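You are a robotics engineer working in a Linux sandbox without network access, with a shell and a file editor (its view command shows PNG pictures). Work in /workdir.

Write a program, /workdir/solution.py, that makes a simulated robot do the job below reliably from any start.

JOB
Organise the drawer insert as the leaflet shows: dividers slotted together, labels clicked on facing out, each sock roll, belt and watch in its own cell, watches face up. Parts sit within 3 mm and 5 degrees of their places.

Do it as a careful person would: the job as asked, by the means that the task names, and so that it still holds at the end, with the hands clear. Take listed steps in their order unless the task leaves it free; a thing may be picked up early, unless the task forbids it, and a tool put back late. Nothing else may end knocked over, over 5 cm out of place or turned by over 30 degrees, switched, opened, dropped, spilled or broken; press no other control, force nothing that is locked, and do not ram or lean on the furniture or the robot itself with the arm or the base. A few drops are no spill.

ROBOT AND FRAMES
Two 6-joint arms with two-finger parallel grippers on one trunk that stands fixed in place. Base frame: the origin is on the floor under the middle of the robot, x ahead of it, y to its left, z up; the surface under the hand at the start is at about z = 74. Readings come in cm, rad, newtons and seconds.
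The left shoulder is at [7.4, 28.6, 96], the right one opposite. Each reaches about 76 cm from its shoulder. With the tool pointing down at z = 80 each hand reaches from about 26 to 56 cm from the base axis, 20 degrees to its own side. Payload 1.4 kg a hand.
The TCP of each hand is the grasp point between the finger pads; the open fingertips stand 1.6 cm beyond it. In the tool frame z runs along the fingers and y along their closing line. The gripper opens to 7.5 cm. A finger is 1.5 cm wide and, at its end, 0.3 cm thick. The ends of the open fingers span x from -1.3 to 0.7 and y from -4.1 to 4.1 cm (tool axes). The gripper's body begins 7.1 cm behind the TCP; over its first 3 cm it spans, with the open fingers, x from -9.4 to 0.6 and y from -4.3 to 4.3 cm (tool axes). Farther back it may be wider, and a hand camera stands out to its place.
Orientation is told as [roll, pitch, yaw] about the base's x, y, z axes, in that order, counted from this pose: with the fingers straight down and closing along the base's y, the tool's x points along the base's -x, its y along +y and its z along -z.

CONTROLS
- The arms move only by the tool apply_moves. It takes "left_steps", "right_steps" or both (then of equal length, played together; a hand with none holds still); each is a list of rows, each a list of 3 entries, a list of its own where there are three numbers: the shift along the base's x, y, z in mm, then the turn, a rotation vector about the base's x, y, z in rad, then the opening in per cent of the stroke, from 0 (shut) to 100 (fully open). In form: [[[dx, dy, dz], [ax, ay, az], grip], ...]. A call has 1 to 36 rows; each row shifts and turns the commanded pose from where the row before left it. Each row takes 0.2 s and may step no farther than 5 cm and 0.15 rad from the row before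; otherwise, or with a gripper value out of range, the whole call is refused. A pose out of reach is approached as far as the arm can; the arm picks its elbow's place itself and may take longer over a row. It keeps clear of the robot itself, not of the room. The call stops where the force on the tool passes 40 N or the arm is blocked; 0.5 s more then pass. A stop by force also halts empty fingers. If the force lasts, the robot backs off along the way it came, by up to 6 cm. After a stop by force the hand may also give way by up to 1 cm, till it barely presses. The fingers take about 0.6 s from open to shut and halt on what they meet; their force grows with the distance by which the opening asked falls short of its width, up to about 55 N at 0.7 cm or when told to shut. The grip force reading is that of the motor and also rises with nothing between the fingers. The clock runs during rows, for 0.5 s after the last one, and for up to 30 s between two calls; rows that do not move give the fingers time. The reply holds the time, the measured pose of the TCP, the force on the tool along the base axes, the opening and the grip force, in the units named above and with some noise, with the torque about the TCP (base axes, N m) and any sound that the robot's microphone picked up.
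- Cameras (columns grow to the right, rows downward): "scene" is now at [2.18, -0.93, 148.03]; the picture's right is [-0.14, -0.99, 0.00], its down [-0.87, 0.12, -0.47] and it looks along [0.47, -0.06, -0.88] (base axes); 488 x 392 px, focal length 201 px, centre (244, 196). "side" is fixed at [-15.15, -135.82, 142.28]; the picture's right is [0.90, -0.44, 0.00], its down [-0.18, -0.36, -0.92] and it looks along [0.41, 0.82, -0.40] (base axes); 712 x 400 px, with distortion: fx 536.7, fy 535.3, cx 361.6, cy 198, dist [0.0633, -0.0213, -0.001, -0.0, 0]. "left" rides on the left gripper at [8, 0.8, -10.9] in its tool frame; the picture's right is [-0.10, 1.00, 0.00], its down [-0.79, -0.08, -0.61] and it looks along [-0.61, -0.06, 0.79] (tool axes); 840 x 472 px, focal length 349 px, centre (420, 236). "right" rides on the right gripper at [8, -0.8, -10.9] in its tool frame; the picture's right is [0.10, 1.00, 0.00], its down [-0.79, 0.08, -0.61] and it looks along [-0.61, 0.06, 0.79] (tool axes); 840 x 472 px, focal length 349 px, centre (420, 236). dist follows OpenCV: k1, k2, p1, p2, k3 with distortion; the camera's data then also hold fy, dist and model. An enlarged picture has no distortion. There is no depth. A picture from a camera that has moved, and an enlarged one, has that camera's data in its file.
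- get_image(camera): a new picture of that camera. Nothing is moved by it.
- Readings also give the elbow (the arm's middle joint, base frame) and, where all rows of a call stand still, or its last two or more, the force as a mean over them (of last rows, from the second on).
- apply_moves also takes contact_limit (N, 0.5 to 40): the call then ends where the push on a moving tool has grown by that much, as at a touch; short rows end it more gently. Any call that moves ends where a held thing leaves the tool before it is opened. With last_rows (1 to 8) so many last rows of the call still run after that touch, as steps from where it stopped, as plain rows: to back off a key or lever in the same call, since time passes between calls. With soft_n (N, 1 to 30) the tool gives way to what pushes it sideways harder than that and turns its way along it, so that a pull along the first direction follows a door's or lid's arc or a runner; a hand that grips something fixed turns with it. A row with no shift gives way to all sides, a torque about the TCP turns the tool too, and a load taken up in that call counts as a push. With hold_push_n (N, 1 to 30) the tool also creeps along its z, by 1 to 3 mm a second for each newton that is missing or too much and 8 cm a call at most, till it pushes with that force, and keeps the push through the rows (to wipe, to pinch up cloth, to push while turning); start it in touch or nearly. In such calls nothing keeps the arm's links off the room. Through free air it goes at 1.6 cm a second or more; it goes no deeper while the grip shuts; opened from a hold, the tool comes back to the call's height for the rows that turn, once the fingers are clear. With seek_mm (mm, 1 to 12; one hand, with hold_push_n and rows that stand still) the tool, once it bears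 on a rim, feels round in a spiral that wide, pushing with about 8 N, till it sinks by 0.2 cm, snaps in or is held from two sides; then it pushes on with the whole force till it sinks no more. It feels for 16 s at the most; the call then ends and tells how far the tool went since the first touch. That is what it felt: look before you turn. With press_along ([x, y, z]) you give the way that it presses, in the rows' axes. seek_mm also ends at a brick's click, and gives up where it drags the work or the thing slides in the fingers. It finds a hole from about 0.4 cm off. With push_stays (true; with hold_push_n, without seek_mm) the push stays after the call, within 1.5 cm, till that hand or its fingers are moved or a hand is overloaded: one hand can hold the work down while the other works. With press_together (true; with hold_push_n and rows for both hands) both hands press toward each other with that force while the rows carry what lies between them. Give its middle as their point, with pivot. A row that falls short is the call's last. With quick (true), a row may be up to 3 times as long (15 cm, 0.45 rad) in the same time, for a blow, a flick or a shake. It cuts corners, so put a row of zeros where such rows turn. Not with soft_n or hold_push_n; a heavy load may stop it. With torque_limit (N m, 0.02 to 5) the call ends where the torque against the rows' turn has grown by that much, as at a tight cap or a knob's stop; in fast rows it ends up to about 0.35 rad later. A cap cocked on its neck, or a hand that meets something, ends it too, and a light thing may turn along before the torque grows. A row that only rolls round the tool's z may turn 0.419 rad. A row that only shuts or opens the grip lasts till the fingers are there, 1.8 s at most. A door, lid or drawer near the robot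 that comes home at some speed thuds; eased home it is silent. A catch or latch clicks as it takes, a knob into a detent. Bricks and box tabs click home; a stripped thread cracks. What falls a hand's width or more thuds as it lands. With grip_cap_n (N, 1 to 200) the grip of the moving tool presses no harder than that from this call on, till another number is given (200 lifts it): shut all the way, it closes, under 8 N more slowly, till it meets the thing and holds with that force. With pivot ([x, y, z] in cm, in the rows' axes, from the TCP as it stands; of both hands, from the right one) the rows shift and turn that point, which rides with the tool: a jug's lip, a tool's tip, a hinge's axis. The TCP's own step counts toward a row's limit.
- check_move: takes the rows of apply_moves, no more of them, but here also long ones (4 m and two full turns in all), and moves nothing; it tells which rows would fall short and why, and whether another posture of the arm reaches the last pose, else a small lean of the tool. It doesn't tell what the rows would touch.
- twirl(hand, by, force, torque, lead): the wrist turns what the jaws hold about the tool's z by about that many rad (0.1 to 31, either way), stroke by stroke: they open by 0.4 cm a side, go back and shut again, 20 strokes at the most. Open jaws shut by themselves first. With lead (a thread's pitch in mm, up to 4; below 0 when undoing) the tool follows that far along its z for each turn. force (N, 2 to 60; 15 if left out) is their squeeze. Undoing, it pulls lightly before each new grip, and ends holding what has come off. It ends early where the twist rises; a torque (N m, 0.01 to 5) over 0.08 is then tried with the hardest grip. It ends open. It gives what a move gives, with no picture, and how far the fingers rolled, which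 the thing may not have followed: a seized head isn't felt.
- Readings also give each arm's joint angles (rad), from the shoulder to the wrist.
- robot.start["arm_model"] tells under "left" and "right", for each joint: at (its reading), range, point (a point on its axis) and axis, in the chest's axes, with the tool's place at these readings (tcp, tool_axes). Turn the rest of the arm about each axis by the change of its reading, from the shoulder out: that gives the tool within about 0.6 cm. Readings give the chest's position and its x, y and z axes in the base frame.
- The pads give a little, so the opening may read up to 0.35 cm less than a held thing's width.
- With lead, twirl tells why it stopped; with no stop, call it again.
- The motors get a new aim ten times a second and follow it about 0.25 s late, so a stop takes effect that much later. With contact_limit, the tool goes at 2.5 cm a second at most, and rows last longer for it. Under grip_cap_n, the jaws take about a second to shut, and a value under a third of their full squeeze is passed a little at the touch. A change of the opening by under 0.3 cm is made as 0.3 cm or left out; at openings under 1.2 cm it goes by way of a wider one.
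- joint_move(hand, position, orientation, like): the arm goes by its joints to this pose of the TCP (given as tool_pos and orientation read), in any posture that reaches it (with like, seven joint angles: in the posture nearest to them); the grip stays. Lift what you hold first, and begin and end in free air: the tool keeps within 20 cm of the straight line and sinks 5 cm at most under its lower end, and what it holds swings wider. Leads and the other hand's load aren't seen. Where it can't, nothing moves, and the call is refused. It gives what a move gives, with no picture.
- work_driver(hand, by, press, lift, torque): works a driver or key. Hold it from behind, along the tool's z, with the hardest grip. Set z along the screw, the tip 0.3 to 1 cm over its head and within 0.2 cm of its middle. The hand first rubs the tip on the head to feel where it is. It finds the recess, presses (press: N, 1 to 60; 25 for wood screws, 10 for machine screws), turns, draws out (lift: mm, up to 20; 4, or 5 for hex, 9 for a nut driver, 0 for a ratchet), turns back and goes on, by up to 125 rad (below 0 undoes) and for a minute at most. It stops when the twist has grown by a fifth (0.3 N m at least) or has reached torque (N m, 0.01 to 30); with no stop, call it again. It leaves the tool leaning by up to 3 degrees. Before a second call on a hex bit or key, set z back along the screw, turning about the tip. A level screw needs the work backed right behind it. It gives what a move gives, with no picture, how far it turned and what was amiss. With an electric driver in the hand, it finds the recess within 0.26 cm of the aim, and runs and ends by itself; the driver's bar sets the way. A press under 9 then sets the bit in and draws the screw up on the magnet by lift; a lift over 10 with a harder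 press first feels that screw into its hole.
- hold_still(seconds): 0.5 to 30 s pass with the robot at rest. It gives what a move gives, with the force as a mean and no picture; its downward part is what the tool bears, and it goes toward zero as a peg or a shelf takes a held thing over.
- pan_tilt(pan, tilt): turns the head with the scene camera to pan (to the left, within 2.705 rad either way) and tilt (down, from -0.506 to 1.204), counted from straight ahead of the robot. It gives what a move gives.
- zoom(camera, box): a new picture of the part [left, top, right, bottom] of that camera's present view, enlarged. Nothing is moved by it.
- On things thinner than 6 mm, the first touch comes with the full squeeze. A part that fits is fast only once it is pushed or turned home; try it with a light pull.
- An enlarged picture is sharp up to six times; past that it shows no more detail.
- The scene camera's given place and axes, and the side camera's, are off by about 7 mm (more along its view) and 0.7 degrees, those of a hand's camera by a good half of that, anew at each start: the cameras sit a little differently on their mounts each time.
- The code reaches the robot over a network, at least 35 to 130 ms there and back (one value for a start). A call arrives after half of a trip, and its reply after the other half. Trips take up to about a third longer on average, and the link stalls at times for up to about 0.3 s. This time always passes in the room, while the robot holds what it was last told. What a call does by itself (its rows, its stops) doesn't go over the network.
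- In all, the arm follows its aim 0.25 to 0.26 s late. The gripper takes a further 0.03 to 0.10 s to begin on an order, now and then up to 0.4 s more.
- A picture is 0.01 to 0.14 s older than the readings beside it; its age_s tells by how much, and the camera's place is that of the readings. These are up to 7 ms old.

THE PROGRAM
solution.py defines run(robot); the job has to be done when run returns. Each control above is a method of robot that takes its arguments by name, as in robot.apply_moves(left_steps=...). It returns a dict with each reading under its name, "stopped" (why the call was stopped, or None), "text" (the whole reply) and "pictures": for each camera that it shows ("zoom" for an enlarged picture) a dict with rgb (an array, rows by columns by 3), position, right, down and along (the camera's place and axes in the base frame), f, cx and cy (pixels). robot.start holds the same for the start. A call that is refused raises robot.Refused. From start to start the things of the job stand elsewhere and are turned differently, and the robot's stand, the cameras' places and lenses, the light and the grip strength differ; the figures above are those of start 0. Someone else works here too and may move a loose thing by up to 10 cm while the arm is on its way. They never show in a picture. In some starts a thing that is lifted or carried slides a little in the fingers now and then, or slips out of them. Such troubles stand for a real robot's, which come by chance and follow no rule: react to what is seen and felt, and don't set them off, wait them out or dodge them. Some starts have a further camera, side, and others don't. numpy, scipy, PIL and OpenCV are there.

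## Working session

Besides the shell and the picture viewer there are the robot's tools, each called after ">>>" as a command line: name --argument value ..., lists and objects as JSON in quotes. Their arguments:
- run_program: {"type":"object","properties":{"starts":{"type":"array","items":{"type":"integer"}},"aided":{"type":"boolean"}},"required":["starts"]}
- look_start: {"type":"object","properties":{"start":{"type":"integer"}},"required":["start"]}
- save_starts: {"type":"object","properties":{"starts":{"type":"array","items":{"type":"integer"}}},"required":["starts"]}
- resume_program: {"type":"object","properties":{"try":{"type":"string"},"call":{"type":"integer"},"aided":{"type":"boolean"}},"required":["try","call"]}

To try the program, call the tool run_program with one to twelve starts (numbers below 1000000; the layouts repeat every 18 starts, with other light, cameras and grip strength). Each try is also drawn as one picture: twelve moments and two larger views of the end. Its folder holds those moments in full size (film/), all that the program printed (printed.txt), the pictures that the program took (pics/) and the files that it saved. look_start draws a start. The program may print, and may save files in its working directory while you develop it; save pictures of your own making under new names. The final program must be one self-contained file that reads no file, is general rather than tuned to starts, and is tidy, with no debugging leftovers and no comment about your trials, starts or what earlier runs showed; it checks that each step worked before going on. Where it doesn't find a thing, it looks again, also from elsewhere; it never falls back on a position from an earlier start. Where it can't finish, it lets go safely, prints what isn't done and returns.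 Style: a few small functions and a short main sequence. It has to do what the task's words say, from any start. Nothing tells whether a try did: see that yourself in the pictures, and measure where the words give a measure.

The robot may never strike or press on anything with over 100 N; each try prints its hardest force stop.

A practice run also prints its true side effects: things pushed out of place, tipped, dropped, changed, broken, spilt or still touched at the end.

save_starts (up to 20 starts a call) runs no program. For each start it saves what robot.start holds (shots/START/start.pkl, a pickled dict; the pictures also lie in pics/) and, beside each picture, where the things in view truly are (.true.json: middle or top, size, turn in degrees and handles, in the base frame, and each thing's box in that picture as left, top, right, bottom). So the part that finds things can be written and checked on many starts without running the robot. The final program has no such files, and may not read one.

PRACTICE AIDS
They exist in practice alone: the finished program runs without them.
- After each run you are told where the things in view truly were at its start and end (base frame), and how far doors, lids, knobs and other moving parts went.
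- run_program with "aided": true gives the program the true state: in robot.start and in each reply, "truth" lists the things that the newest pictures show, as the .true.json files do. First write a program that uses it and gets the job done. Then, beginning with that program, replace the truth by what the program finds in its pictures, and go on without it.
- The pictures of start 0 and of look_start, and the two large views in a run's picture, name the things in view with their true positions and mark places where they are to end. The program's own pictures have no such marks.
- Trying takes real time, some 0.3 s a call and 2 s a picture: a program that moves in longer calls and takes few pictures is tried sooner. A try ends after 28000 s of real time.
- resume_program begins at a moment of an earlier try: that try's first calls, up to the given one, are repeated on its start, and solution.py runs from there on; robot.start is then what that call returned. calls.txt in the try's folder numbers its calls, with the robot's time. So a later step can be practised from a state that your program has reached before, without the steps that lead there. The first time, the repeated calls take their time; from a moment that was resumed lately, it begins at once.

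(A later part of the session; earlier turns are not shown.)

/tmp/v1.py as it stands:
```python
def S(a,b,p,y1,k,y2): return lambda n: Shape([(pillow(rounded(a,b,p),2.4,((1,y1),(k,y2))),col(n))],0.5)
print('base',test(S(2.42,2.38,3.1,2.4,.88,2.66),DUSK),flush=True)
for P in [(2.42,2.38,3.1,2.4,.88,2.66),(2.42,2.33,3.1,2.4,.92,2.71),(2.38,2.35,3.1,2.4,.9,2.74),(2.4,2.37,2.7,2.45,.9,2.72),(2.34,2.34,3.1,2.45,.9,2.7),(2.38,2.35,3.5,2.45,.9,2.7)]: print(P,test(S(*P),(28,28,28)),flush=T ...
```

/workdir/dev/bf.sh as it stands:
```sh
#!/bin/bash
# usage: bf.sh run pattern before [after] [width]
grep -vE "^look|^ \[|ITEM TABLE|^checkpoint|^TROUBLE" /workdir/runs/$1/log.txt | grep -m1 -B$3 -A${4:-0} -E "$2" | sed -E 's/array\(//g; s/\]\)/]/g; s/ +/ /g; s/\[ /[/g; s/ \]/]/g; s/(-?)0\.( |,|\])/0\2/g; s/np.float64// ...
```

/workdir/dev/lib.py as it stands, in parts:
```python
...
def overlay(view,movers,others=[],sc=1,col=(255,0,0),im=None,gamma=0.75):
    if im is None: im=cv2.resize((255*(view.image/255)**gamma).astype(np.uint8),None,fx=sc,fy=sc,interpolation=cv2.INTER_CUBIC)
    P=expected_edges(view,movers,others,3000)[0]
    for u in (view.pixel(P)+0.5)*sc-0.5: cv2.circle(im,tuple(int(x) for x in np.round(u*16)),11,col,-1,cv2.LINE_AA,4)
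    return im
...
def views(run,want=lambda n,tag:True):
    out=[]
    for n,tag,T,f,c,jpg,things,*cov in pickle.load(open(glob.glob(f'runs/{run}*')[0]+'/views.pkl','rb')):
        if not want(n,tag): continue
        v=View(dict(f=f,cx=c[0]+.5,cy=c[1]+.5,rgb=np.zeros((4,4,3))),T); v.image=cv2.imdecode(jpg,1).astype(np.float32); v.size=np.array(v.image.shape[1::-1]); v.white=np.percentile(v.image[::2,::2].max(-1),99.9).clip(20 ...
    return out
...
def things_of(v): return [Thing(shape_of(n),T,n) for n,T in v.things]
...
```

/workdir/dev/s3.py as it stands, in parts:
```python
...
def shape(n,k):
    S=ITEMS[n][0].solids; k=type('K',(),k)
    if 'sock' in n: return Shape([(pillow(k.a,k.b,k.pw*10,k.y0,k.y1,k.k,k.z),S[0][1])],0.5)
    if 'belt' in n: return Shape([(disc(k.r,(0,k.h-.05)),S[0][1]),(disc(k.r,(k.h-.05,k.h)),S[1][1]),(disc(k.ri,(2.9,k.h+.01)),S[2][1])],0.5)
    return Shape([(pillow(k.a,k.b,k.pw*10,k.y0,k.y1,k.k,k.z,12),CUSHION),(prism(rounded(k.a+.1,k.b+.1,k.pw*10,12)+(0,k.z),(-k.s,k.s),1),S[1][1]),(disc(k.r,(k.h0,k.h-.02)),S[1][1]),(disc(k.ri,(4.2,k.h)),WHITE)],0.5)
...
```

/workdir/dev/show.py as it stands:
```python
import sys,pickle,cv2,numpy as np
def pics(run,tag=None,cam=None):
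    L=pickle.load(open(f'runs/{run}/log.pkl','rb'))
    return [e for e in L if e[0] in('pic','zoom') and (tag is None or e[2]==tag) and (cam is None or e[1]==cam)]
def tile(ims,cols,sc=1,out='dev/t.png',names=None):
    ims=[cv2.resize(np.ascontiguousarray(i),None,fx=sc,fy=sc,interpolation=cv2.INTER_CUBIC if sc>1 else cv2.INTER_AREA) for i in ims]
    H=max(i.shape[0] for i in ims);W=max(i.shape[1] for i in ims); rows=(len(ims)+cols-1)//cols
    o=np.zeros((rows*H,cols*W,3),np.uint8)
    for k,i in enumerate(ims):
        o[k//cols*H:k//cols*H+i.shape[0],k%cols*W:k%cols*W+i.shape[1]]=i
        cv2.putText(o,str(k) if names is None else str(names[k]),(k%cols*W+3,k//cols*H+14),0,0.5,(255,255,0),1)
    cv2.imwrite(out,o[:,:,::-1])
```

```bash
cd /workdir && cat src/g_carry.py
```

```text
# ---------------------------------------------------------------- picking up and putting down

Grasp = namedtuple('Grasp', 'T width cost')     # the hand's pose on a part, and the width it holds
Spot = namedtuple('Spot', 'put rest way cost', defaults=[0.0])   # where a part is let go and rests, and how
LAST_RESORT = 2.0                               # the cost of a grasp that is only taken at need


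class Part(Thing):
    """A thing that has to be brought to its place; its kind tells how it is found, held and checked."""
    squeeze, loose = 200, (0.12, 3.0)   # the force of the grip on it; how far it shifts and turns in that
    hover, headroom = 4.5, 6.0          # how far over a spot it is brought, and the arm has to reach
    watched = True                      # whether the right hand's camera is to watch it being fitted
    sure = 0.8                          # the share of its edges that leaves no doubt of a fit
    drags = 4                           # how often it may yet be drawn over the ground

    def __init__(self, name, shape, place, T=None):
        super().__init__(shape, T, name)
        self.place, self.origin, self.known, self.done = place, T, T is not None, False
        self.breadth, self.failed = 1.6 * norm(np.ptp(shape.corners, axis=0)), []

    def slack(self, T):
        """How much wider than it the fingers open to take it from a pose."""
        return 1.0

    def stops(self, bench):
        return []

    def refuges(self, bench):
        """Where else it can be laid down when it cannot go back to where it came from."""
        return []

    def vantage(self, arm, hand):
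        """Where the hand takes a last look before it goes to this pose."""
        return raised(hand, 6)

    def colour_test(self, views, others):
        """A function that tells how much its colour in these views speaks for a trial of it."""
        return lambda trial: 0.0

    def nearly_placed(self):
        """Whether all that it lacks is a shift over the ground."""
        return False

    def clearing(self, bench):
        """The straight shift over the ground that best frees it from the things around it."""
        if bench.on_insert(self.T):
            return min((item.place[:2, 3] - self.middle()[:2] for item in bench.items), key=norm)
        corners = apply(self.T, self.shape.corners)
        sides = ConvexHull(corners[:, :2]).equations
        edges = np.vstack([apply(t.T, t.shape.points) for t in bench.things(self) + bench.bounds()])
        near = (edges[:, 2] > corners[:, 2].min() - 0.3) & (norm((edges - self.middle())[:, :2]) < 12)
        edges = np.unique(np.round(edges[near, :2] * 5), axis=0) / 5
        steps = np.arange(0.1, 6, 0.2)[:, None, None] * rounded(1, 1, 2, 48)
        room = np.array([((edges - ring[:, None]) @ sides[:, :2].T + sides[:, 2]).max(2).min(1) for ring in steps])
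        free = np.minimum.accumulate(room) > min(room[0].min(), 0.3) - 0.1
        merit = np.minimum(room, 2.5) - 0.1 * steps[..., 0] - 0.05 * norm(steps) + 9 * free
        return steps.reshape(-1, 2)[merit.argmax()]


def grasp_at(centre, R, depth, width, cost=0.0):
    """A grasp whose fingertips go this deep past a centre."""
    return Grasp(frame(R, centre) @ shift(0.13, 0, depth - 1.52), width, cost)


def reach_ease(arm, hand, headroom):
    """How easily an arm reaches a pose and the way up from it, up to 1; below 0: not safely."""
    if hand[2, 2] > -0.35 or arm.room(hand) < 0:
        return -9.0
    return min(1.0, (min(arm.room(hand), arm.room(raised(hand, headroom))) - 0.08) / 0.25)


def space_ease(hand, opening, obstacles):
    """How much room a hand has at a pose, up to 1; below 0: too little."""
    *fingers, body = hand_parts(hand, opening)
    return min(1.0, (clearance(fingers, obstacles, 0.3) - 0.09) / 0.06,
               (clearance(hand_parts(raised(hand, 0.4), opening)[:2], obstacles, 0.6) - 0.12) / 0.4,
               clearance([body, Thing(WRIST_PARTS, hand)], obstacles, 1.6) - 0.6)


def shuts_freely(hand, width, obstacles):
    return clearance(hand_parts(hand, width)[:2], obstacles, 0.1) > 0


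def strain(hand):
    """A cost for leaning; a high one where that lays the hand's camera flat or one finger over the other."""
    return 0.5 * np.arccos(-hand[2, 2].clip(-1, 1)) ** 2 + 2 * (hand[2, 0] < -0.75) + 3 * hand[2, 1] ** 2


def plan_move(bench, part):
    """The arm, grasp and spot that begin the shortest series of regrasps to the part's place."""
    obstacles, memory = bench.things(part) + bench.bounds(), {}
    choices = list(itertools.product(bench.arms, part.grasps()))
    favoured = [(arm, grasp) for arm, grasp in choices if grasp.cost < LAST_RESORT and not any(
        a is arm and abs(g.T - grasp.T).max() < 0.3 for a, g in part.failed)]

    def recall(function, hand, key, *args):
        entry = function, (hand.round(2) + 0.0).tobytes(), key
        if entry not in memory:
            memory[entry] = function(*args)
        return memory[entry]

    def moves(T, level, least):
        """The worth of each way from a pose to the spots of a level, given with their onward worth."""
        for arm, grasp in favoured if least >= 0 else choices:
            for spot, onward in level:
                ends = (T @ grasp.T, grasp.width + part.slack(T)), (spot.put @ grasp.T, grasp.width + 0.4)
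                ease = recall(reach_ease, ends[0][0], (arm, 0), arm, ends[0][0], 6)
                if ease <= least:
                    break
                ease = min(ease, recall(reach_ease, ends[1][0], (arm, 1), arm, ends[1][0], part.headroom))
                for hand, opening in ends:
                    if ease > least:
                        ease = min(ease, recall(space_ease, hand, opening, hand, opening, obstacles))
                if ease > least and recall(shuts_freely, ends[0][0], 0, ends[0][0], grasp.width, obstacles):
                    yield onward + ease - grasp.cost - sum(strain(hand) for hand, _ in ends), arm, grasp, spot

    for least in (0.0, -0.3):
        level, rest = [(goal, -goal.cost) for goal in part.goals(bench)], part.stops(bench)
        while level:
            best = max(moves(part.T, level, least), key=lambda move: move[0], default=None)
            if best:
                return best[1:]
            worth = [[move[0] for move in moves(stop.rest, level, least + 0.1)] for stop in rest]
            level = [(stop, max(w)) for stop, w in zip(rest, worth) if w]
            rest = [stop for stop, w in zip(rest, worth) if not w]
    return None, None, None


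def plan_drag(bench, part):
    """The arm, the pose of its shut fingers on the top of a part, and the step to draw that by."""
    corners, obstacles = apply(part.T, part.shape.corners), bench.things(part) + bench.bounds()
    whole, tips, plans = part.clearing(bench), box((-0.72, 0.46), (-0.29, 0.29), (1.52,)), []
    top = corners[corners[:, 2] > corners[:, 2].max() - 0.2].mean(0)
    top[:2] -= 0.17 * np.ptp(corners[:, 2]) * whole / norm(whole)     # behind the middle, lest it tip
    for arm, lean, spin in itertools.product(bench.arms, (0, 12, 22, *range(30, 66, 5)), range(-105, 106, 15)):
        away = top - arm.calibration.foot[:3, 3]
        hand = hand_pose(top + (0, 0, 1), np.arctan2(away[1], away[0]), lean * DEG) @ frame(rz(spin * DEG))
        heights = tips @ hand[2, :3]
        hand = hand @ shift(*-tips[heights < heights.min() + 0.05].mean(0))
        if arm.room(hand) > 0 and norm(whole) > 0.15:
            for _ in range(3):
                hand = shift(z=-clearance(hand_parts(hand, 0), [part])) @ hand
            ease = {k: min(reach_ease(arm, T, 5), space_ease(T, 0, obstacles))
                    for k in (0, 0.4, 1) for T in [shift(*k * whole) @ hand]}
            plans += [(min(ease[0], ease[k]) + 3 * k - strain(hand), arm, hand, k * whole)
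                      for k in (0.4, 1) if min(ease[0], ease[k]) > -0.3]
    return max(plans, key=lambda plan: plan[0], default=(None,) * 4)[1:]


def drag(bench, arm, hand, step):
    """Bears lightly on a part with the shut fingers and draws it over the ground."""
    bench.make_way(arm)
    arm.span = 0.0
    arm.grip(0, 1)
    bench.travel(arm, raised(hand, 5))
    bench.look(arm)
    arm.settle(shift(z=0.7) @ hand, 0.15)
    arm.slide(hand, 0.7, False)
    arm.bear(hand, (0, 0, -3), hand[:3, 3])
    goal = shift(*step * (1 + 0.2 / norm(step))) @ arm.T
    for _ in range(12):
        left = gap(arm.T, goal)
        if left[:2] @ step < 0.1 * norm(step) or left[2] > 0.6:
            break
        arm.urge(shift(*left[:2] / max(1, norm(left[:2]))) @ arm.T)
    arm.relax()
    arm.back_off(5)


def pick_up(bench, arm, part, grasp):
    """Takes a part and lifts it, once it has been seen in its place from right above."""
    bench.make_way(arm, part.watched)
    arm.grip(grasp.width + part.slack(part.T), 1)
    bench.travel(arm, part.vantage(arm, part.T @ grasp.T))
    part.confirm(bench, arm)
    hand = part.T @ grasp.T
    arm.settle(raised(hand, 2.5), 0.2)
    arm.descend(raised(hand, 1.1), 0.2)
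    arm.descend(hand, 0.12)
    if norm(gap(hand, arm.T)[:3]) > 0.5:
        raise Trouble('the fingers do not get down beside it')
    arm.grip(0, 1, grip_cap_n=part.squeeze)
    log('  picked', bench.robot.n, 'width', arm.width, 'of', grasp.width, 'force', arm.reply[arm.side + '_grasp_force'], gap(hand, arm.T)[:3])
    if not 0.5 * grasp.width < arm.width < grasp.width + 0.9:
        raise Trouble('the fingers did not catch it')
    x = gap(inv(grasp.T), inv(arm.T) @ part.T)
    part.T, arm.span = arm.T @ nudge(inv(grasp.T), x * [1, 0, 1, 0, 1, 0]), grasp.width
    arm.take(part)
    arm.back_off()


def measure(part, views, others, near, far, centre):
    """Fits a part to views within the near doubt; or within the far one, where that is clearly better."""
    results, bonus = [], part.colour_test(views, others)
    for afar, scale, handicap in ((0, 1, 0), (0, 0.5, 0.03), (1, 1, 0.1), (1, 1, 0.1)):
        trial = Thing(part.shape, part.T)
        if afar:
            match(views, [trial], others, far, centre)
        share = fit(views, [trial], others, scale * near, centre)[0]
        results.append((share + bonus(trial) - handicap, trial.T))
        if results[0][0] > part.sure:
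            break
    log('  measure', part.name, *[(round(float(s), 2), gap(part.T, T)[:3], (gap(part.T, T)[3:] / DEG).round(1)) for s, T in results[:1] + sorted(results[1:], key=lambda r: -r[0])[:1]])
    share, part.T = max(results, key=lambda r: r[0])
    for v in views: keep(None, 'measure', v, [part])
    return share


def check_hold(bench, arm):
    """Measures where a held part sits between the fingers, in which it may have slid."""
    part, axes = arm.held, arm.T[:3, :3]
    views = [bench.look(arm)] + bench.watch(part.middle(), part.breadth)
    slide, turn = part.loose
    near = spread([slide, 0.04, slide], [0.2 * turn, turn, 0.2 * turn], axes)
    far = spread([0.5, 0.02, 0.5], [0.1, min(125 / part.breadth, 12), 0.1], axes)
    measure(part, views, bench.scenery(), near, far, arm.T[:3, 3])
    arm.take(part)


def set_down(bench, arm, place):
    """Lowers a part stage by stage, watching that it does not catch on anything, and lets go."""
    hand = place @ inv(arm.hold)
    arm.settle(shift(z=arm.held.hover - 1.5) @ hand, 0.25)
    for height, within in ((2.5, 0.25), (0.5, 0.1), (0, 0.13)):
        arm.descend(shift(z=height) @ hand, within)
    log('  set down', gap(place, arm.held.T)[:3], gap(place, arm.held.T)[3:] / DEG)
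    room = clearance(hand_parts(arm.T, arm.span)[:2], bench.things(), 0.8)
    log('  room', round(room, 2))
    arm.let_go(max(2 * room - 0.2, 0.45))


def deliver(bench, arm, spot, tries=4):
    """Brings the held part to a spot and leaves it there."""
    part = arm.held
    try:
        bench.travel(arm, shift(z=part.hover) @ spot.put @ inv(arm.hold))
        X = bench.follow_insert() if bench.on_insert(spot.put) else np.eye(4)
        if not np.allclose(X, np.eye(4)):
            spot = spot._replace(put=X @ spot.put, rest=X @ spot.rest)
            bench.travel(arm, shift(z=part.hover) @ spot.put @ inv(arm.hold))
        check_hold(bench, arm)
        spot.way(bench, arm, spot.put)
        part.T = spot.rest
    except Trouble as trouble:
        if not arm.held or tries == 1:
            raise
        print(f'{part.name}: {trouble}; trying again')
        arm.back_off(max(1.0, spot.put[2, 3] + part.hover - part.T[2, 3]))
        deliver(bench, arm, spot, tries - 1)


def lay_down(bench, arm):
    """Takes a held part back to where it came from, or else to the nearest refuge within reach."""
    spots = sorted(arm.held.refuges(bench), key=lambda spot: norm(gap(arm.held.T, spot.put)[3:]))
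    hands = [(spot, spot.put @ inv(arm.hold)) for spot in spots]
    spots = [spot for spot, hand in hands if reach_ease(arm, hand, arm.held.headroom) > 0
             and space_ease(hand, arm.width, bench.things() + bench.bounds()) > 0]
    for spot in [Spot(arm.held.origin, arm.held.origin, set_down)] + spots[:2]:
        with contextlib.suppress(Trouble):
            if arm.held:
                arm.back_off(3)
                deliver(bench, arm, spot, 1)


def recover(bench, arm):
    """Frees a hand after a mishap."""
    if arm.held:
        lay_down(bench, arm)
    with contextlib.suppress(Trouble):
        arm.let_go()
    with contextlib.suppress(Trouble):
        if arm.astray:
            arm.back_off(2)


def after_mishap(bench, part, arm, grasp):
    """Frees the hands, and takes it that a part which was being handled has fallen straight down."""
    part.known = False
    part.failed += [(arm, grasp)] if grasp else []
    for hand in bench.arms:
        if hand is arm or hand.astray:
            recover(bench, hand)
    if arm:
        part.T = shift(z=min(0, max(part.origin[2, 3], 2.4) - part.middle()[2])) @ part.T


def bring(bench, part, mishaps=4):
    """Brings a part to its place, by way of stops where one grasp will not do."""
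    for _ in range(mishaps + 12):
        arm = grasp = None
        try:
            if not part.known:
                bench.follow_insert()
                part.locate(bench)
                part.known = True
            if part.done or not mishaps:
                break
            part.origin, bench.focus = part.T, part.middle()
            if not (part.nearly_placed() and part.drags):
                arm, grasp, spot = plan_move(bench, part)
            if not arm and part.drags and (part.nearly_placed() or part.goals(bench)):
                arm, hand, step = plan_drag(bench, part)
                part.drags = part.drags - 1 if arm else 0
                log('DRAG', part.name, bench.robot.n, step, arm and (arm.side, describe(hand)))
                if arm:
                    drag(bench, arm, hand, step)
                    part.T, part.known = shift(*step) @ part.T, False
                continue
            if not arm:
                log('NO PLAN', part.name, part.T)
                break
            log('MOVE', part.name, bench.robot.n, arm.side, grasp.width, 'from', part.T[:3, 3], describe(part.T @ grasp.T), 'to', spot.put[:3, 3], describe(spot.put @ grasp.T), spot.way.__name__, 't', arm.reply['time'])
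            pick_up(bench, arm, part, grasp)
            deliver(bench, arm, spot)
            part.review(bench, arm)
        except (Trouble, ValueError) as trouble:
            print(f'{part.name}: {trouble}')
            log('TROUBLE', bench.robot.n, part.name, trouble)
            after_mishap(bench, part, arm, grasp)
            mishaps -= 1
            if mishaps < 0:
                break
```

```bash
cd /workdir && cat dev/v1.py; ls runs/042_start145/pics | sort -n | awk -F_ '$1>=795 && $1<=862'; python dev/v1.py 042_start145 795 846 "red sock" 
```

```text
exec(open('/workdir/dev/lib.py').read())
run,a,b,name=sys.argv[1],int(sys.argv[2]),int(sys.argv[3]),sys.argv[4]; R=float(sys.argv[5]) if len(sys.argv)>5 else 4.5
ims=[]
for v in views(run,lambda n,t:a<=n<=b and t not in('look','insert','items') and (len(sys.argv)<7 or sys.argv[6] in t)):
    th=[t for t in things_of(v) if t.name==name][:1]
    if not th: continue
    c=v.pixel(th[0].middle()); r=v.f*R/norm(th[0].middle()-v.T[:3,3]); sc=150/r
    M=np.array([[sc,0,150-sc*c[0]],[0,sc,120-sc*c[1]]]); im=cv2.warpAffine((255*(v.image/255)**.75).astype(np.uint8),M,(300,240),flags=cv2.INTER_CUBIC)
    for u in v.pixel(expected_edges(v,th,[Thing(Shape([(box((-99,99),(-99,99),(80,81)),(20,20,90))],500),v.T)],400)[0])@M[:,:2].T+M[:,2]: cv2.circle(im,tuple(int(x) for x in np.round(u*16)),11,(255,0,0),-1,cv2.LINE_AA,4)
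    cv2.putText(im,'%d %s'%(v.n,v.tag[:8]),(3,14),0,.5,(255,255,0)); ims.append(im)
ims=ims[:16]; ims+=[ims[0]*0]*(-len(ims)%4); cv2.imwrite('dev/t.png',np.vstack([np.hstack(ims[i:i+4]) for i in range(0,len(ims),4)])[...,::-1])
798_zoom.json
798_zoom.png
800_right.json
800_right.png
802_right.json
802_right.png
805_right.json
805_right.png
808_right.json
808_right.png
810_right.json
810_right.png
813_right.json
813_right.png
817_right.json
817_right.png
832_zoom.json
832_zoom.png
833_right.json
833_right.png
834_zoom.json
834_zoom.png
843_zoom.json
843_zoom.png
849_left.json
849_left.png
852_left.json
852_left.png
854_left.json
854_left.png
859_right.json
859_right.png
```

View /workdir/dev/t.png

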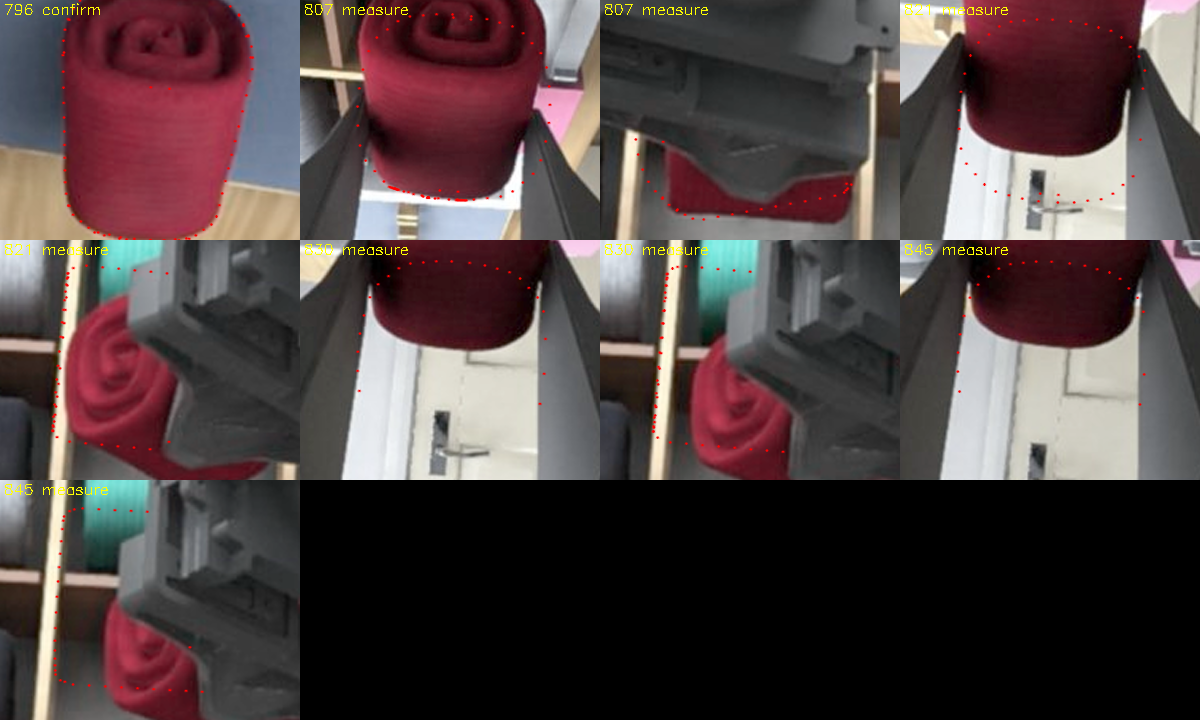

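```bash
cd /workdir && cat dev/lib.py; grep -n "def fit\b" -A75 src/c_vision.py | head -150
```

```text
import sys,pickle,glob,json,time,os
os.chdir('/workdir'); sys.path.insert(0,'/workdir/dev')
for _f in sorted(glob.glob('/workdir/src/[a-y]_*.py')): exec(compile(open(_f).read(),_f,'exec'))
from show import pics,tile
from scipy.optimize import least_squares
np.set_printoptions(precision=2,suppress=True,linewidth=170)
def load_pic(path):
    p=json.load(open(path+'.json')); p['rgb']=cv2.imread(path+'.png')[:,:,::-1].copy(); return p
def overlay(view,movers,others=[],sc=1,col=(255,0,0),im=None,gamma=0.75):
    if im is None: im=cv2.resize((255*(view.image/255)**gamma).astype(np.uint8),None,fx=sc,fy=sc,interpolation=cv2.INTER_CUBIC)
    P=expected_edges(view,movers,others,3000)[0]
    for u in (view.pixel(P)+0.5)*sc-0.5: cv2.circle(im,tuple(int(x) for x in np.round(u*16)),11,col,-1,cv2.LINE_AA,4)
    return im
def render(view,things,k=2):
    W,H=view.size//k; uv=np.stack(np.meshgrid(np.arange(W),np.arange(H)),-1).reshape(-1,2)*float(k)
    return (np.exp(cast(view,things,uv)[1])-12).clip(0,255).reshape(H,W,3).astype(np.uint8)
def views(run,want=lambda n,tag:True):
    out=[]
    for n,tag,T,f,c,jpg,things,*cov in pickle.load(open(glob.glob(f'runs/{run}*')[0]+'/views.pkl','rb')):
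        if not want(n,tag): continue
        v=View(dict(f=f,cx=c[0]+.5,cy=c[1]+.5,rgb=np.zeros((4,4,3))),T); v.image=cv2.imdecode(jpg,1).astype(np.float32); v.size=np.array(v.image.shape[1::-1]); v.white=np.percentile(v.image[::2,::2].max(-1),99.9).clip(205,250); v.burnt=(v.image[...,:2].min(-1)>.93*v.white).astype(np.float32); v.n,v.tag,v.things=n,tag,things; v.cover=[Thing(cshape(sol),U) for U,sol in cov[0]] if cov else []; out.append(v)
    return out
KIT=Shape(insert_solids()+rack_solids())
def rack(): return [Thing(KIT)]+[Thing(LONG if y<26 else SHORT,shift(2,y,2)) for y in RACK_Y]
def found(v,movers,others=[],sc=1):
    im=cv2.resize((255*(v.image/255)**0.8).astype(np.uint8),None,fx=sc,fy=sc,interpolation=cv2.INTER_CUBIC)
    P,N,C=expected_edges(v,movers,others,2000)
    if len(P)>1:
        e,cl=measure_edges(v,P,N,C,2); ok=cl*(abs(((e-v.pixel(P))*N).sum(1))<1.2)
        for u,o in zip((v.pixel(P)+.5)*sc-.5,ok): cv2.circle(im,tuple(int(x) for x in np.round(u*16)),18,(int(255*(1-o)),int(200*o),0),-1,cv2.LINE_AA,4)
    return im

_CS={}
def cshape(sol):
    k=np.vstack(sol).tobytes()
    if k not in _CS: _CS[k]=Shape([(c,BLACK) for c in sol],50)
    return _CS[k]
def shape_of(n): return LABELS[n][0] if n in LABELS else ITEMS[n][0] if n in ITEMS else LONG if 'long' in n else SHORT
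def things_of(v): return [Thing(shape_of(n),T,n) for n,T in v.things]
def log(*a): pass
def keep(*a): pass
109:def fit(views, movers, others, doubt, centre=None):
110-    """Moves things as one body, within the doubt, till their edges meet those in the pictures.
111-
112-    Returns the share of the expected edges that were found, and the information on the pose.
113-    """
114-    start = [t.T for t in movers]
115-    centre = start[0][:3, 3] if centre is None else centre
116-    x, share, info = np.zeros(6), 0.0, np.zeros((6, 6))
117-    for stage in (2.5, 1.2, 0.5, 0.0):
118-        seen = []
119-        for view in views:
120-            points, normal, contrast = expected_edges(view, movers, others)
121-            if len(points) > 5:
122-                blur = np.median(norm(pixel_rates(view, points, normal, centre) @ doubt))
123-                reach = round(np.clip(stage * blur, 2, 2 + 4 * stage))
124-                seen.append((view, apply(start[0] @ inv(movers[0].T), points), normal, reach,
125-                             *measure_edges(view, points, normal, contrast, reach)))
126-        if not seen:
127-            break
128-        for _ in range(4):
129-            move = nudge(np.eye(4), doubt @ x, centre)
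130-            info, pull, found = np.zeros((6, 6)), np.zeros(6), np.zeros(2)
131-            for view, points, normal, reach, edge, clear in seen:
132-                points = apply(move, points)
133-                miss = ((edge - view.pixel(points)) * normal).sum(1)
134-                J = pixel_rates(view, points, normal, apply(move, centre))
135-                w = clear / (1 + (miss / (0.3 * reach)) ** 2) * min(1, 60 / len(miss)) / 0.4 ** 2
136-                info, pull = info + (J.T * w) @ J, pull + J.T @ (w * miss)
137-                hit = clear * (abs(miss) < 1.2)
138-                blind = np.prod([sample(view.burnt, view.pixel(points) + s * normal) for s in (-3, 3)], 0)
139-                found += hit.sum(), np.maximum(hit, 1 - 0.7 * blind).sum()
140-            x += np.linalg.solve(doubt.T @ info @ doubt + np.eye(6), doubt.T @ pull - x)
141-        share = found[0] / found[1]
142-        for thing, T in zip(movers, start):
143-            thing.T = nudge(T, doubt @ x, centre)
144-    return share, info
145-
146-
147-def anneal(score, size, count=500, rounds=8):
148-    """The vector, of about unit spread, with the best score; score rates many at once."""
149-    X = RNG.normal(size=(4 * count, size))
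150-    for k in range(rounds):
151-        best = X[np.argsort(0.0015 * (X ** 2).sum(1) - score(X))[:count // 20]]
152-        a, b, c = best[RNG.integers(len(best), size=(3, count))]
153-        X = np.vstack([best, a + 0.5 * (b - c) + RNG.normal(size=a.shape) * 0.3 * 0.65 ** k])
154-    return best[0]
155-
156-
157-def match(views, movers, others, doubt, centre):
158-    """Moves things as one body, from far off, till their edges lie near those in the pictures."""
159-    for flank, part in ((9, 1.0), (4, 0.3)):
160-        seen = [(view, np.log(cv2.GaussianBlur(view.image, (0, 0), flank / 2) + 12),
161-                 *expected_edges(view, movers, others, 300 // len(views))) for view in views]
162-        seen = [entry for entry in seen if len(entry[2]) >= 20]
163-        if not seen:
164-            return
165-
166-        def score(X):
167-            x, steps = X @ doubt.T * part, []
168-            R = Rotation.from_rotvec(x[:, 3:]).as_matrix().transpose(0, 2, 1)
169-            for view, image, points, normal, contrast in seen:
170-                uv = view.pixel((points - centre) @ R + centre + x[:, None, :3])
171-                step = sample(image, uv + flank / 2 * normal) - sample(image, uv - flank / 2 * normal)
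172-                steps.append(np.einsum('ijk,jk->ij', step, contrast))
173-            return np.tanh(np.hstack(steps) / 0.4).mean(1)
174-
175-        x = doubt @ anneal(score, 6) * part
176-        for thing in movers:
177-            thing.T = nudge(thing.T, x, centre)
178-
179-
180-def search(view, movers, others, doubt, centre, enough=0.75, tries=4):
181-    """Like fit, for things that may be far from where they are thought to be."""
182-    start, results = [t.T for t in movers], []
183-    while len(results) < tries and not any(r[0] > enough for r in results):
184-        for thing, T in zip(movers, start):
```

```bash
cd /workdir && cat > dev/q1.py <<'EOF'
exec(open('/workdir/dev/lib.py').read())
vs=views('042_start145',lambda n,t:n in(807,903,860,772) and t=='measure')
ims=[]
for v in vs:
    im=overlay(v,things_of(v)); im=cv2.resize(im,(int(im.shape[1]*300/im.shape[0]),300),interpolation=cv2.INTER_AREA)
    cv2.putText(im,str(v.n),(3,14),0,.5,(255,255,0)); ims.append(im)
rows=[np.hstack(ims[i:i+2]) for i in range(0,len(ims),2)]
w=max(r.shape[1] for r in rows)
cv2.imwrite('dev/t.png',np.vstack([np.pad(r,((0,0),(0,w-r.shape[1]),(0,0))) for r in rows])[...,::-1])
EOF
python dev/q1.py
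```

```text
(no output)
```

View /workdir/dev/t.png

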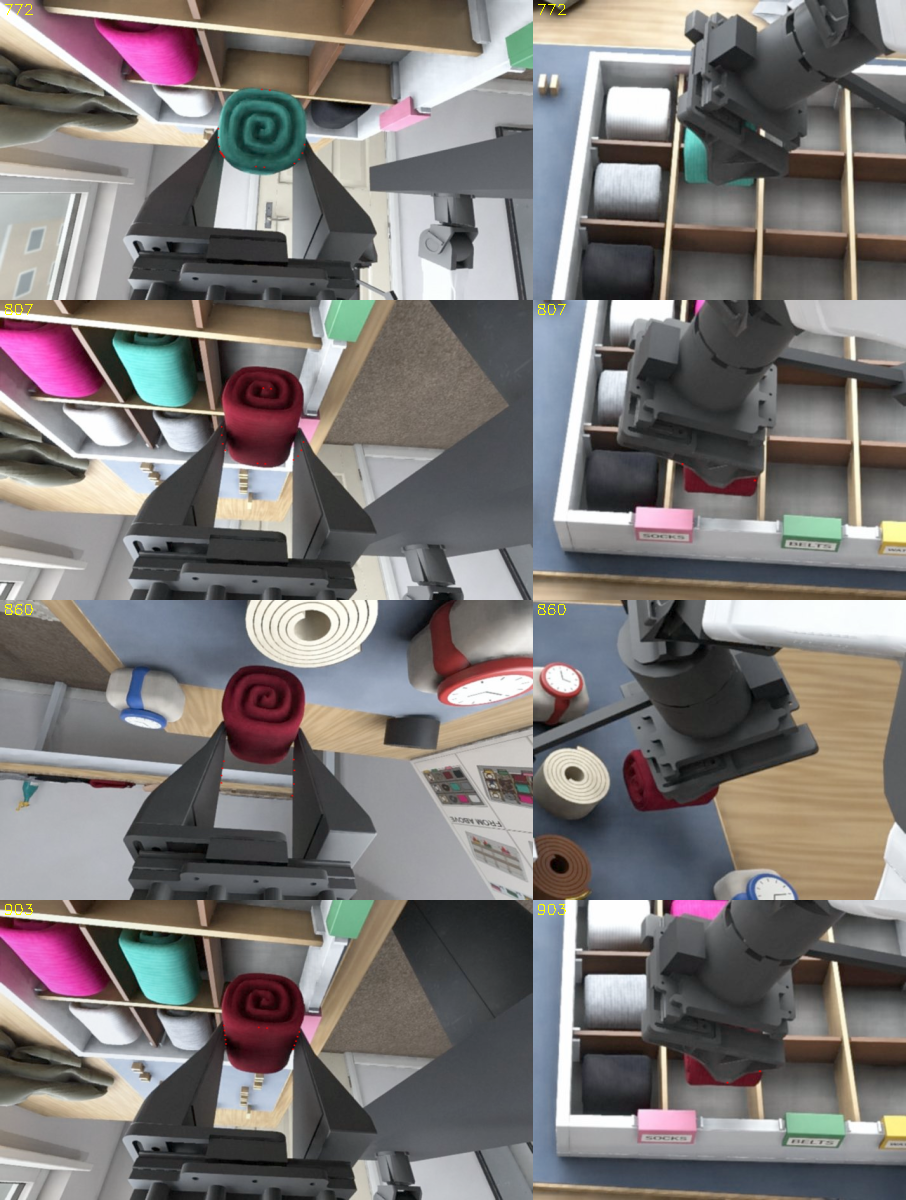

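```bash
cd /workdir && dev/bf.sh 042_start145 "PRINT 983" 3 62 170; python dev/v1.py 042_start145 1000 1075 "brown belt"
```

```text
 judged black belt 0.09 0.0 True
MOVE brown belt 979 right 5.7 from [-11.17 -21.86 -0.1] [yaw 120 lean 2] to [1.17 -12.51 0.95] [yaw -88 lean 0] set_down t 2108.9
 item brown belt [-0.67 -0.53] at [-12.97 -21.83 -0.11] [-1.81 0.03 -0.01] [0 0 53.]
PRINT 983 brown belt: it is not where it was
 insert 0.77 [0 0 0.04]
 item brown belt [-1.25 -1.06] at [-9.92 -22.35 -0.11] [1.25 -0.49 -0.01] [1. 1. 25.]
 examined 993 brown belt [0.72 0.62] [-10.68 -27.8 1.53] up 1.00
 item brown belt [0.85 0.72] at [-10.61 -27.8 0.06] [0.07 0 0.06] [1. 0 0]
 examined 999 brown belt [0.9 0.72] [-10.63 -27.83 1.56] up 1.00
 judged brown belt 19.35 0.0 False
MOVE brown belt 999 right 5.7 from [-10.63 -27.83 0] [yaw -104 lean 0] to [1.17 -12.51 0.95] [yaw -88 lean 0] set_down t 2173.5
 item brown belt [0.78 0.72] at [-10.66 -27.85 0.02] [-0.04 -0.02 0.02] [0 0 -2.]
 picked 1008 width 5.59 of 5.7 force 17.3 [0.12 -0.05 0.25]
 insert 0.8 [-0.01 0.01 0.07]
 measure brown belt (0.28, [-0.01, 0.02, -0.02], [0.2, 0 , 0]) (0.27, [-0.01, 0.01, 0], [0, 0, 0])
PRINT 1019 brown belt: the hand has caught on something; trying again
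 insert 0.79 [0 0.01 0.03]
 measure brown belt (0.31, [0.03, -0.06, -0.11], [0, 0, 0]) (0.28, [-0.01, -0.01, 0.01], [0, 0, 0])
PRINT 1034 brown belt: the hand has caught on something; trying again
 insert 0.76 [0.01 0.02 0.03]
 measure brown belt (0.3, [0.08, -0.13, -0.44], [-0.3, 0 , 0]) (0.22, [-0.01, -0.01, -0.06], [-0.1, 0 , 0])
PRINT 1052 brown belt: the hand has caught on something; trying again
 insert 0.8 [0.01 0.02 0.02]
 measure brown belt (0.36, [0.01, -0.02, -0.11], [-0.3, 0 , 0]) (0.34, [0 , -0.01, -0.11], [-0.1, 0 , 0])
 set down [-0.06 -0.02 0.53] [-0.05 0.16 0]
 room 0.37
 insert 0.78 [0.02 0.03 0.07]
 item brown belt [0.29 0.3] at [1.21 -13.03 0.94] [0.04 -0.51 0.14] [2. 1. 9.]
 examined 1085 brown belt [0.75 0.68] [0.86 -13.48 3.97] up 0.61
 judged brown belt 3.13 52.4 False
MOVE brown belt 1085 right 5.925241082126227 from [0.9 -14.67 3.05] [yaw -15 lean 0] to [-9.95 -31.19 2.35] [yaw -15 lean 0] set_down t 2291.0
 item brown belt [0.83 0.71] at [0.92 -14.7 3.17] [0.02 -0.04 0.12] [-2. 3. 4.]
 picked 1102 width 3.61 of 5.925241082126227 force 15.4 [0.26 0.18 0.38]
 measure brown belt (0.19, [0.25, -0.13, -0.44], [0 , -0.1, 0]) (0.15, [0.1 , 0 , -0.18], [0, 0, 0])
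 set down [-0.07 -0.02 0.03] [-0.04 0.16 0.06]
 room 0.8
 insert 0.81 [0.02 0.02 0.03]
 item brown belt [0.02 0.18] at [-10 -30.5 1.94] [-0.05 0.69 -0.4] [0 7. 7.]
 examined 1127 brown belt [0.61 0.54] [-10.37 -28.43 2.61] up -0.01
 judged brown belt 21.16 89.4 False
MOVE brown belt 1127 right 5.446240514177445 from [-10.8 -29.87 2.59] [yaw 73 lean -9] to [-10.5 -30.5 1.49] [yaw 45 lean 52] set_down t 2368.9
 item brown belt [0.55 0.49] at [-10.73 -29.72 2.59] [0.07 0.15 0] [0 0 1.]
 picked 1140 width 5.56 of 5.446240514177445 force 17.0 [0.09 -0.22 0.19]
 measure brown belt (0.68, [-0.09, 0.01, 0.11], [0.8, -0.9, 0])
 set down [0.07 -0.01 -0.03] [-0.07 0.01 -0.12]
 room 0.8
 insert 0.8 [0.03 0.03 0.04]
 item brown belt [0.76 0.69] at [-10.61 -30.48 0.03] [-0.11 0.01 -1.46] [19. -19. -1.]
 examined 1164 brown belt [0.81 0.69] [-10.59 -30.47 1.53] up 1.00
 judged brown belt 21.48 0.0 False
MOVE brown belt 1164 right 5.7 from [-10.59 -30.47 0] [yaw -84 lean 0] to [1.17 -12.51 0.95] [yaw 92 lean 0] set_down t 2447.4
 item brown belt [0.89 0.74] at [-10.61 -30.48 0] [-0.02 -0.01 0] [0 -1. 3.]
 picked 1174 width 5.59 of 5.7 force 17.3 [0.11 -0.02 0.15]
 insert 0.81 [0.03 0.03 0.08]
 measure brown belt (0.5, [-0.02, -0.07, -0.01], [-0.1, 0 , 0]) (0.47, [-0.02, -0.06, -0.01], [0, 0, 0])
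 set down [-0.11 0.09 -0.04] [0.16 0.25 0.12]
 room 0.27
 insert 0.83 [0.04 0.03 0.08]
 item brown belt [0.89 0.77] at [1.06 -12.47 0.79] [-0.11 0.04 -0.01] [-1. 1. 2.]
 examined 1198 brown belt [0.94 0.77] [1.08 -12.45 2.29] up 1.00
 judged brown belt 0.11 0.0 True
MOVE cream belt 1198 right 5.7 from [-2.42 -30.99 -0.1] [yaw -75 lean 9] to [-6.83 -12.75 1.9] [yaw -43 lean 10] set_down t 2515.6
 item cream belt [1.07 0.83] at [-2.23 -31.09 -0.13] [0.19 -0.1 -0.03] [-2. -1. 6.]
 picked 1210 width 5.59 of 5.7 force 17.5 [0.12 0 0.22]
 insert 0.78 [0.04 0.04 0.07]
 measure cream belt (0.72, [-0.22, 0.12, 0.38], [0.5, 0.6, 0])
```

View /workdir/dev/t.png

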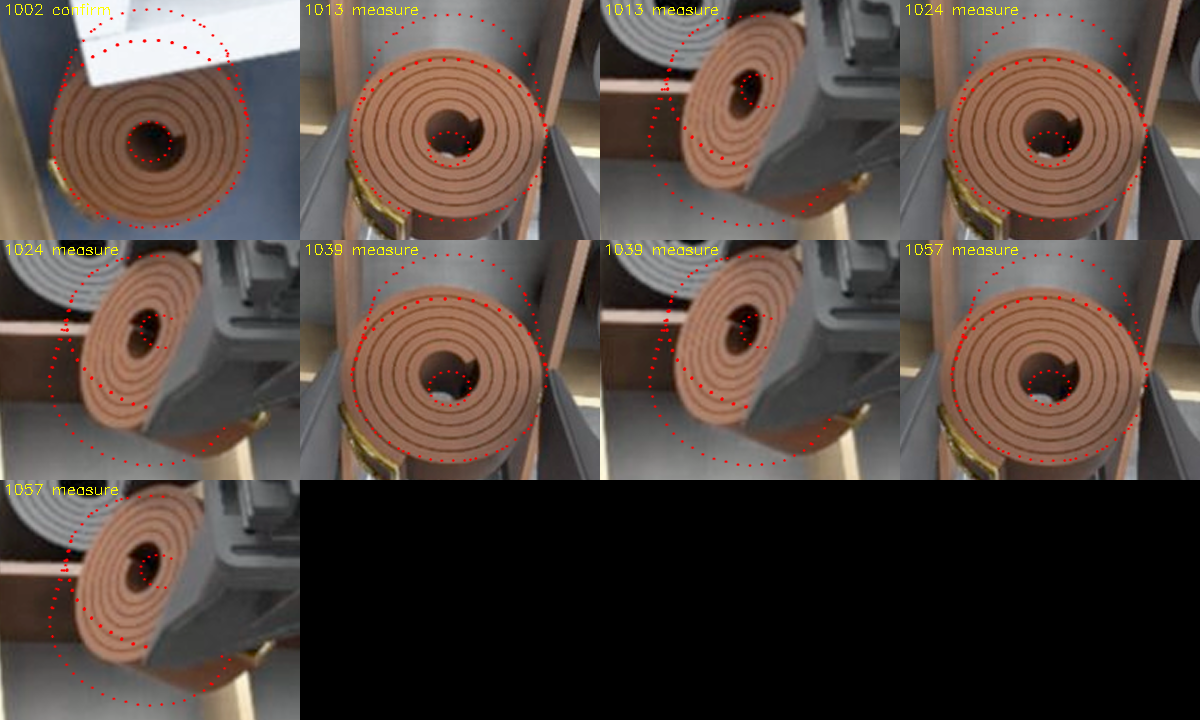

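```bash
cd /workdir && sed -n 1,108p src/c_vision.py; sed -n 184,230p src/c_vision.py
```

```text
# ---------------------------------------------------------------- fitting models to pictures

class View:
    """A picture and the pose of its camera (x right, y down, z along the view)."""

    def __init__(self, picture, T):
        self.T, self.f = T, picture['f']
        self.centre = np.array([picture['cx'], picture['cy']]) - 0.5
        self.image = cv2.GaussianBlur(picture['rgb'].astype(np.float32), (0, 0), 0.7)
        self.size = np.array(self.image.shape[1::-1])
        self.white = np.percentile(self.image[::2, ::2].max(-1), 99.9).clip(205, 250)   # where highlights clip
        self.burnt = (self.image[..., :2].min(-1) > 0.93 * self.white).astype(np.float32)
        self.cover = []

    def pixel(self, points):
        q = (points - self.T[:3, 3]) @ self.T[:3, :3]
        return self.centre + self.f * q[..., :2] / np.maximum(q[..., 2:], 0.01)

    def ray(self, uv):
        return np.insert((uv - self.centre) / self.f, 2, 1, axis=-1) @ self.T[:3, :3].T

    def shows(self, uv, margin=3):
        return ((uv > margin) & (uv < self.size - 1 - margin)).all(-1)


def camera_pose(picture):
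    axes = np.column_stack([picture['right'], picture['down'], picture['along']])
    return frame(Rotation.from_matrix(axes).as_matrix(), picture['position'])


def sample(image, uv):
    """The image's values at an array of pixel positions."""
    flat = uv.reshape(-1, 2).astype(np.float32)
    grid = np.resize(flat, (len(flat) // 1024 + 1, 1024, 2))
    out = cv2.remap(image, grid, None, cv2.INTER_LINEAR, borderMode=cv2.BORDER_REPLICATE)
    return out.reshape(grid.size // 2, -1)[:len(flat)].reshape(uv.shape[:-1] + image.shape[2:])


def cast(view, things, uv, cover=True):
    """For each pixel the depth, the expected log colour and the index of the thing it shows."""
    depth, colour, index = np.full(len(uv), np.inf), np.zeros((len(uv), 3)), np.full(len(uv), -1)
    rays = view.ray(uv)
    for i, thing in enumerate(things + view.cover * cover):
        eye = apply(inv(thing.T), view.T[:3, 3]).astype(np.float32)
        local = (rays @ thing.T[:3, :3]).T.astype(np.float32)
        for faces, (corners, paint) in zip(thing.shape.faces, thing.shape.solids):
            outline = view.pixel(apply(thing.T, corners))
            low, high = outline.min(0), outline.max(0)
            if (high < 0).any() or (low > view.size).any():
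                continue
            k = np.flatnonzero((uv[:, 0] >= low[0]) & (uv[:, 0] <= high[0])
                               & (uv[:, 1] >= low[1]) & (uv[:, 1] <= high[1]))
            slope = faces[:, :3] @ local[:, k] + 1e-12
            t = -(faces[:, :3] @ eye + faces[:, 3])[:, None] / slope
            entry = np.where(slope < 0, t, -np.inf)
            near = entry.max(0)
            hit = (near > 0) & (near < np.where(slope > 0, t, np.inf).min(0)) & (near < depth[k])
            up = faces[entry[:, hit].argmax(0), :3] @ thing.T[2, :3]
            k = k[hit]
            depth[k], index[k] = near[hit], i
            colour[k] = np.outer(0.58 + 0.42 * np.maximum(up, -0.3), paint)
    return depth, np.log(colour + 12), index


def expected_edges(view, movers, others, most=900):
    """Visible edge points of the movers, with their normals in the picture and their contrasts."""
    points = np.vstack([apply(t.T, t.shape.points) for t in movers])
    dirs = np.vstack([t.shape.dirs @ t.T[:3, :3].T for t in movers])
    sharp = np.concatenate([t.shape.sharp for t in movers])
    keep = np.flatnonzero(view.shows(view.pixel(points)))
    keep = RNG.permutation(keep)[:4 * most]
    depth = (points[keep] - view.T[:3, 3]) @ view.T[:3, 2]
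    keep = keep[cast(view, movers + others, view.pixel(points[keep]))[0] > depth - 0.04]
    points, uv = points[keep], view.pixel(points[keep])
    along = view.pixel(points + 0.01 * dirs[keep]) - uv
    normal = along[:, ::-1] * [1, -1] / (norm(along)[:, None] + 1e-9)
    _, colour, index = cast(view, movers + others, np.vstack([uv + 1.2 * normal, uv - 1.2 * normal]))
    contrast, (near, far) = colour[:len(uv)] - colour[len(uv):], index.reshape(2, -1)
    real = (sharp[keep] | (near != far)) & (near >= 0) & (far >= 0)
    keep = np.flatnonzero(real & (norm(contrast) > 0.3))[:most]
    return points[keep], normal[keep], contrast[keep] / norm(contrast[keep])[:, None]


def measure_edges(view, points, normal, contrast, reach):
    """Where the picture has such an edge within reach pixels of each point, and how clearly."""
    uv, steps = view.pixel(points), np.arange(-reach - 1.5, reach + 1.6, 0.5)
    line = uv[:, None] + steps[:, None] * normal[:, None]
    side = normal[:, None, ::-1] * [1, -1]
    profile = sum(sample(view.image, line + s * side) for s in (-1.3, 0, 1.3)) / 3
    level = cv2.blur(profile, (9, 1)) if len(uv) else profile
    slope = ((profile[:, 2:] - profile[:, :-2]) / (level.mean(1, keepdims=True) + 12)
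             * contrast[:, None]).sum(2)
    peak = (slope[:, 1:-1] >= slope[:, :-2]) & (slope[:, 1:-1] > slope[:, 2:])
    score = peak * np.sqrt(slope[:, 1:-1].clip(0, 0.5)) * np.exp(-(steps[2:-2] / reach) ** 2)
    i, k = np.arange(len(uv)), score.argmax(1) + 1
    a, b, c = slope[i, k - 1], slope[i, k], slope[i, k + 1]
    offset = steps[k + 1] + 0.25 * np.clip((a - c) / np.minimum(a - 2 * b + c, -1e-6), -1, 1)
    return uv + offset[:, None] * normal, np.clip((b - 0.025) / 0.07, 0, 1) * (score.max(1) > 0)


def pixel_rates(view, points, normal, centre):
    """How fast each point moves along its normal in the picture as its thing is nudged."""
    q = (points - view.T[:3, 3]) @ view.T[:3, :3]
    g = np.c_[normal, -(normal * q[:, :2]).sum(1) / q[:, 2]] * view.f / q[:, 2:]
    g = g @ view.T[:3, :3].T
    return np.c_[g, np.cross(points - centre, g)]


        for thing, T in zip(movers, start):
            thing.T = T
        match([view], movers, others, doubt, centre)
        results.append((*fit([view], movers, others, doubt, centre), [t.T for t in movers]))
    share, info, poses = max(results, key=lambda r: r[0])
    for thing, T in zip(movers, poses):
        thing.T = T
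    return share, info
```

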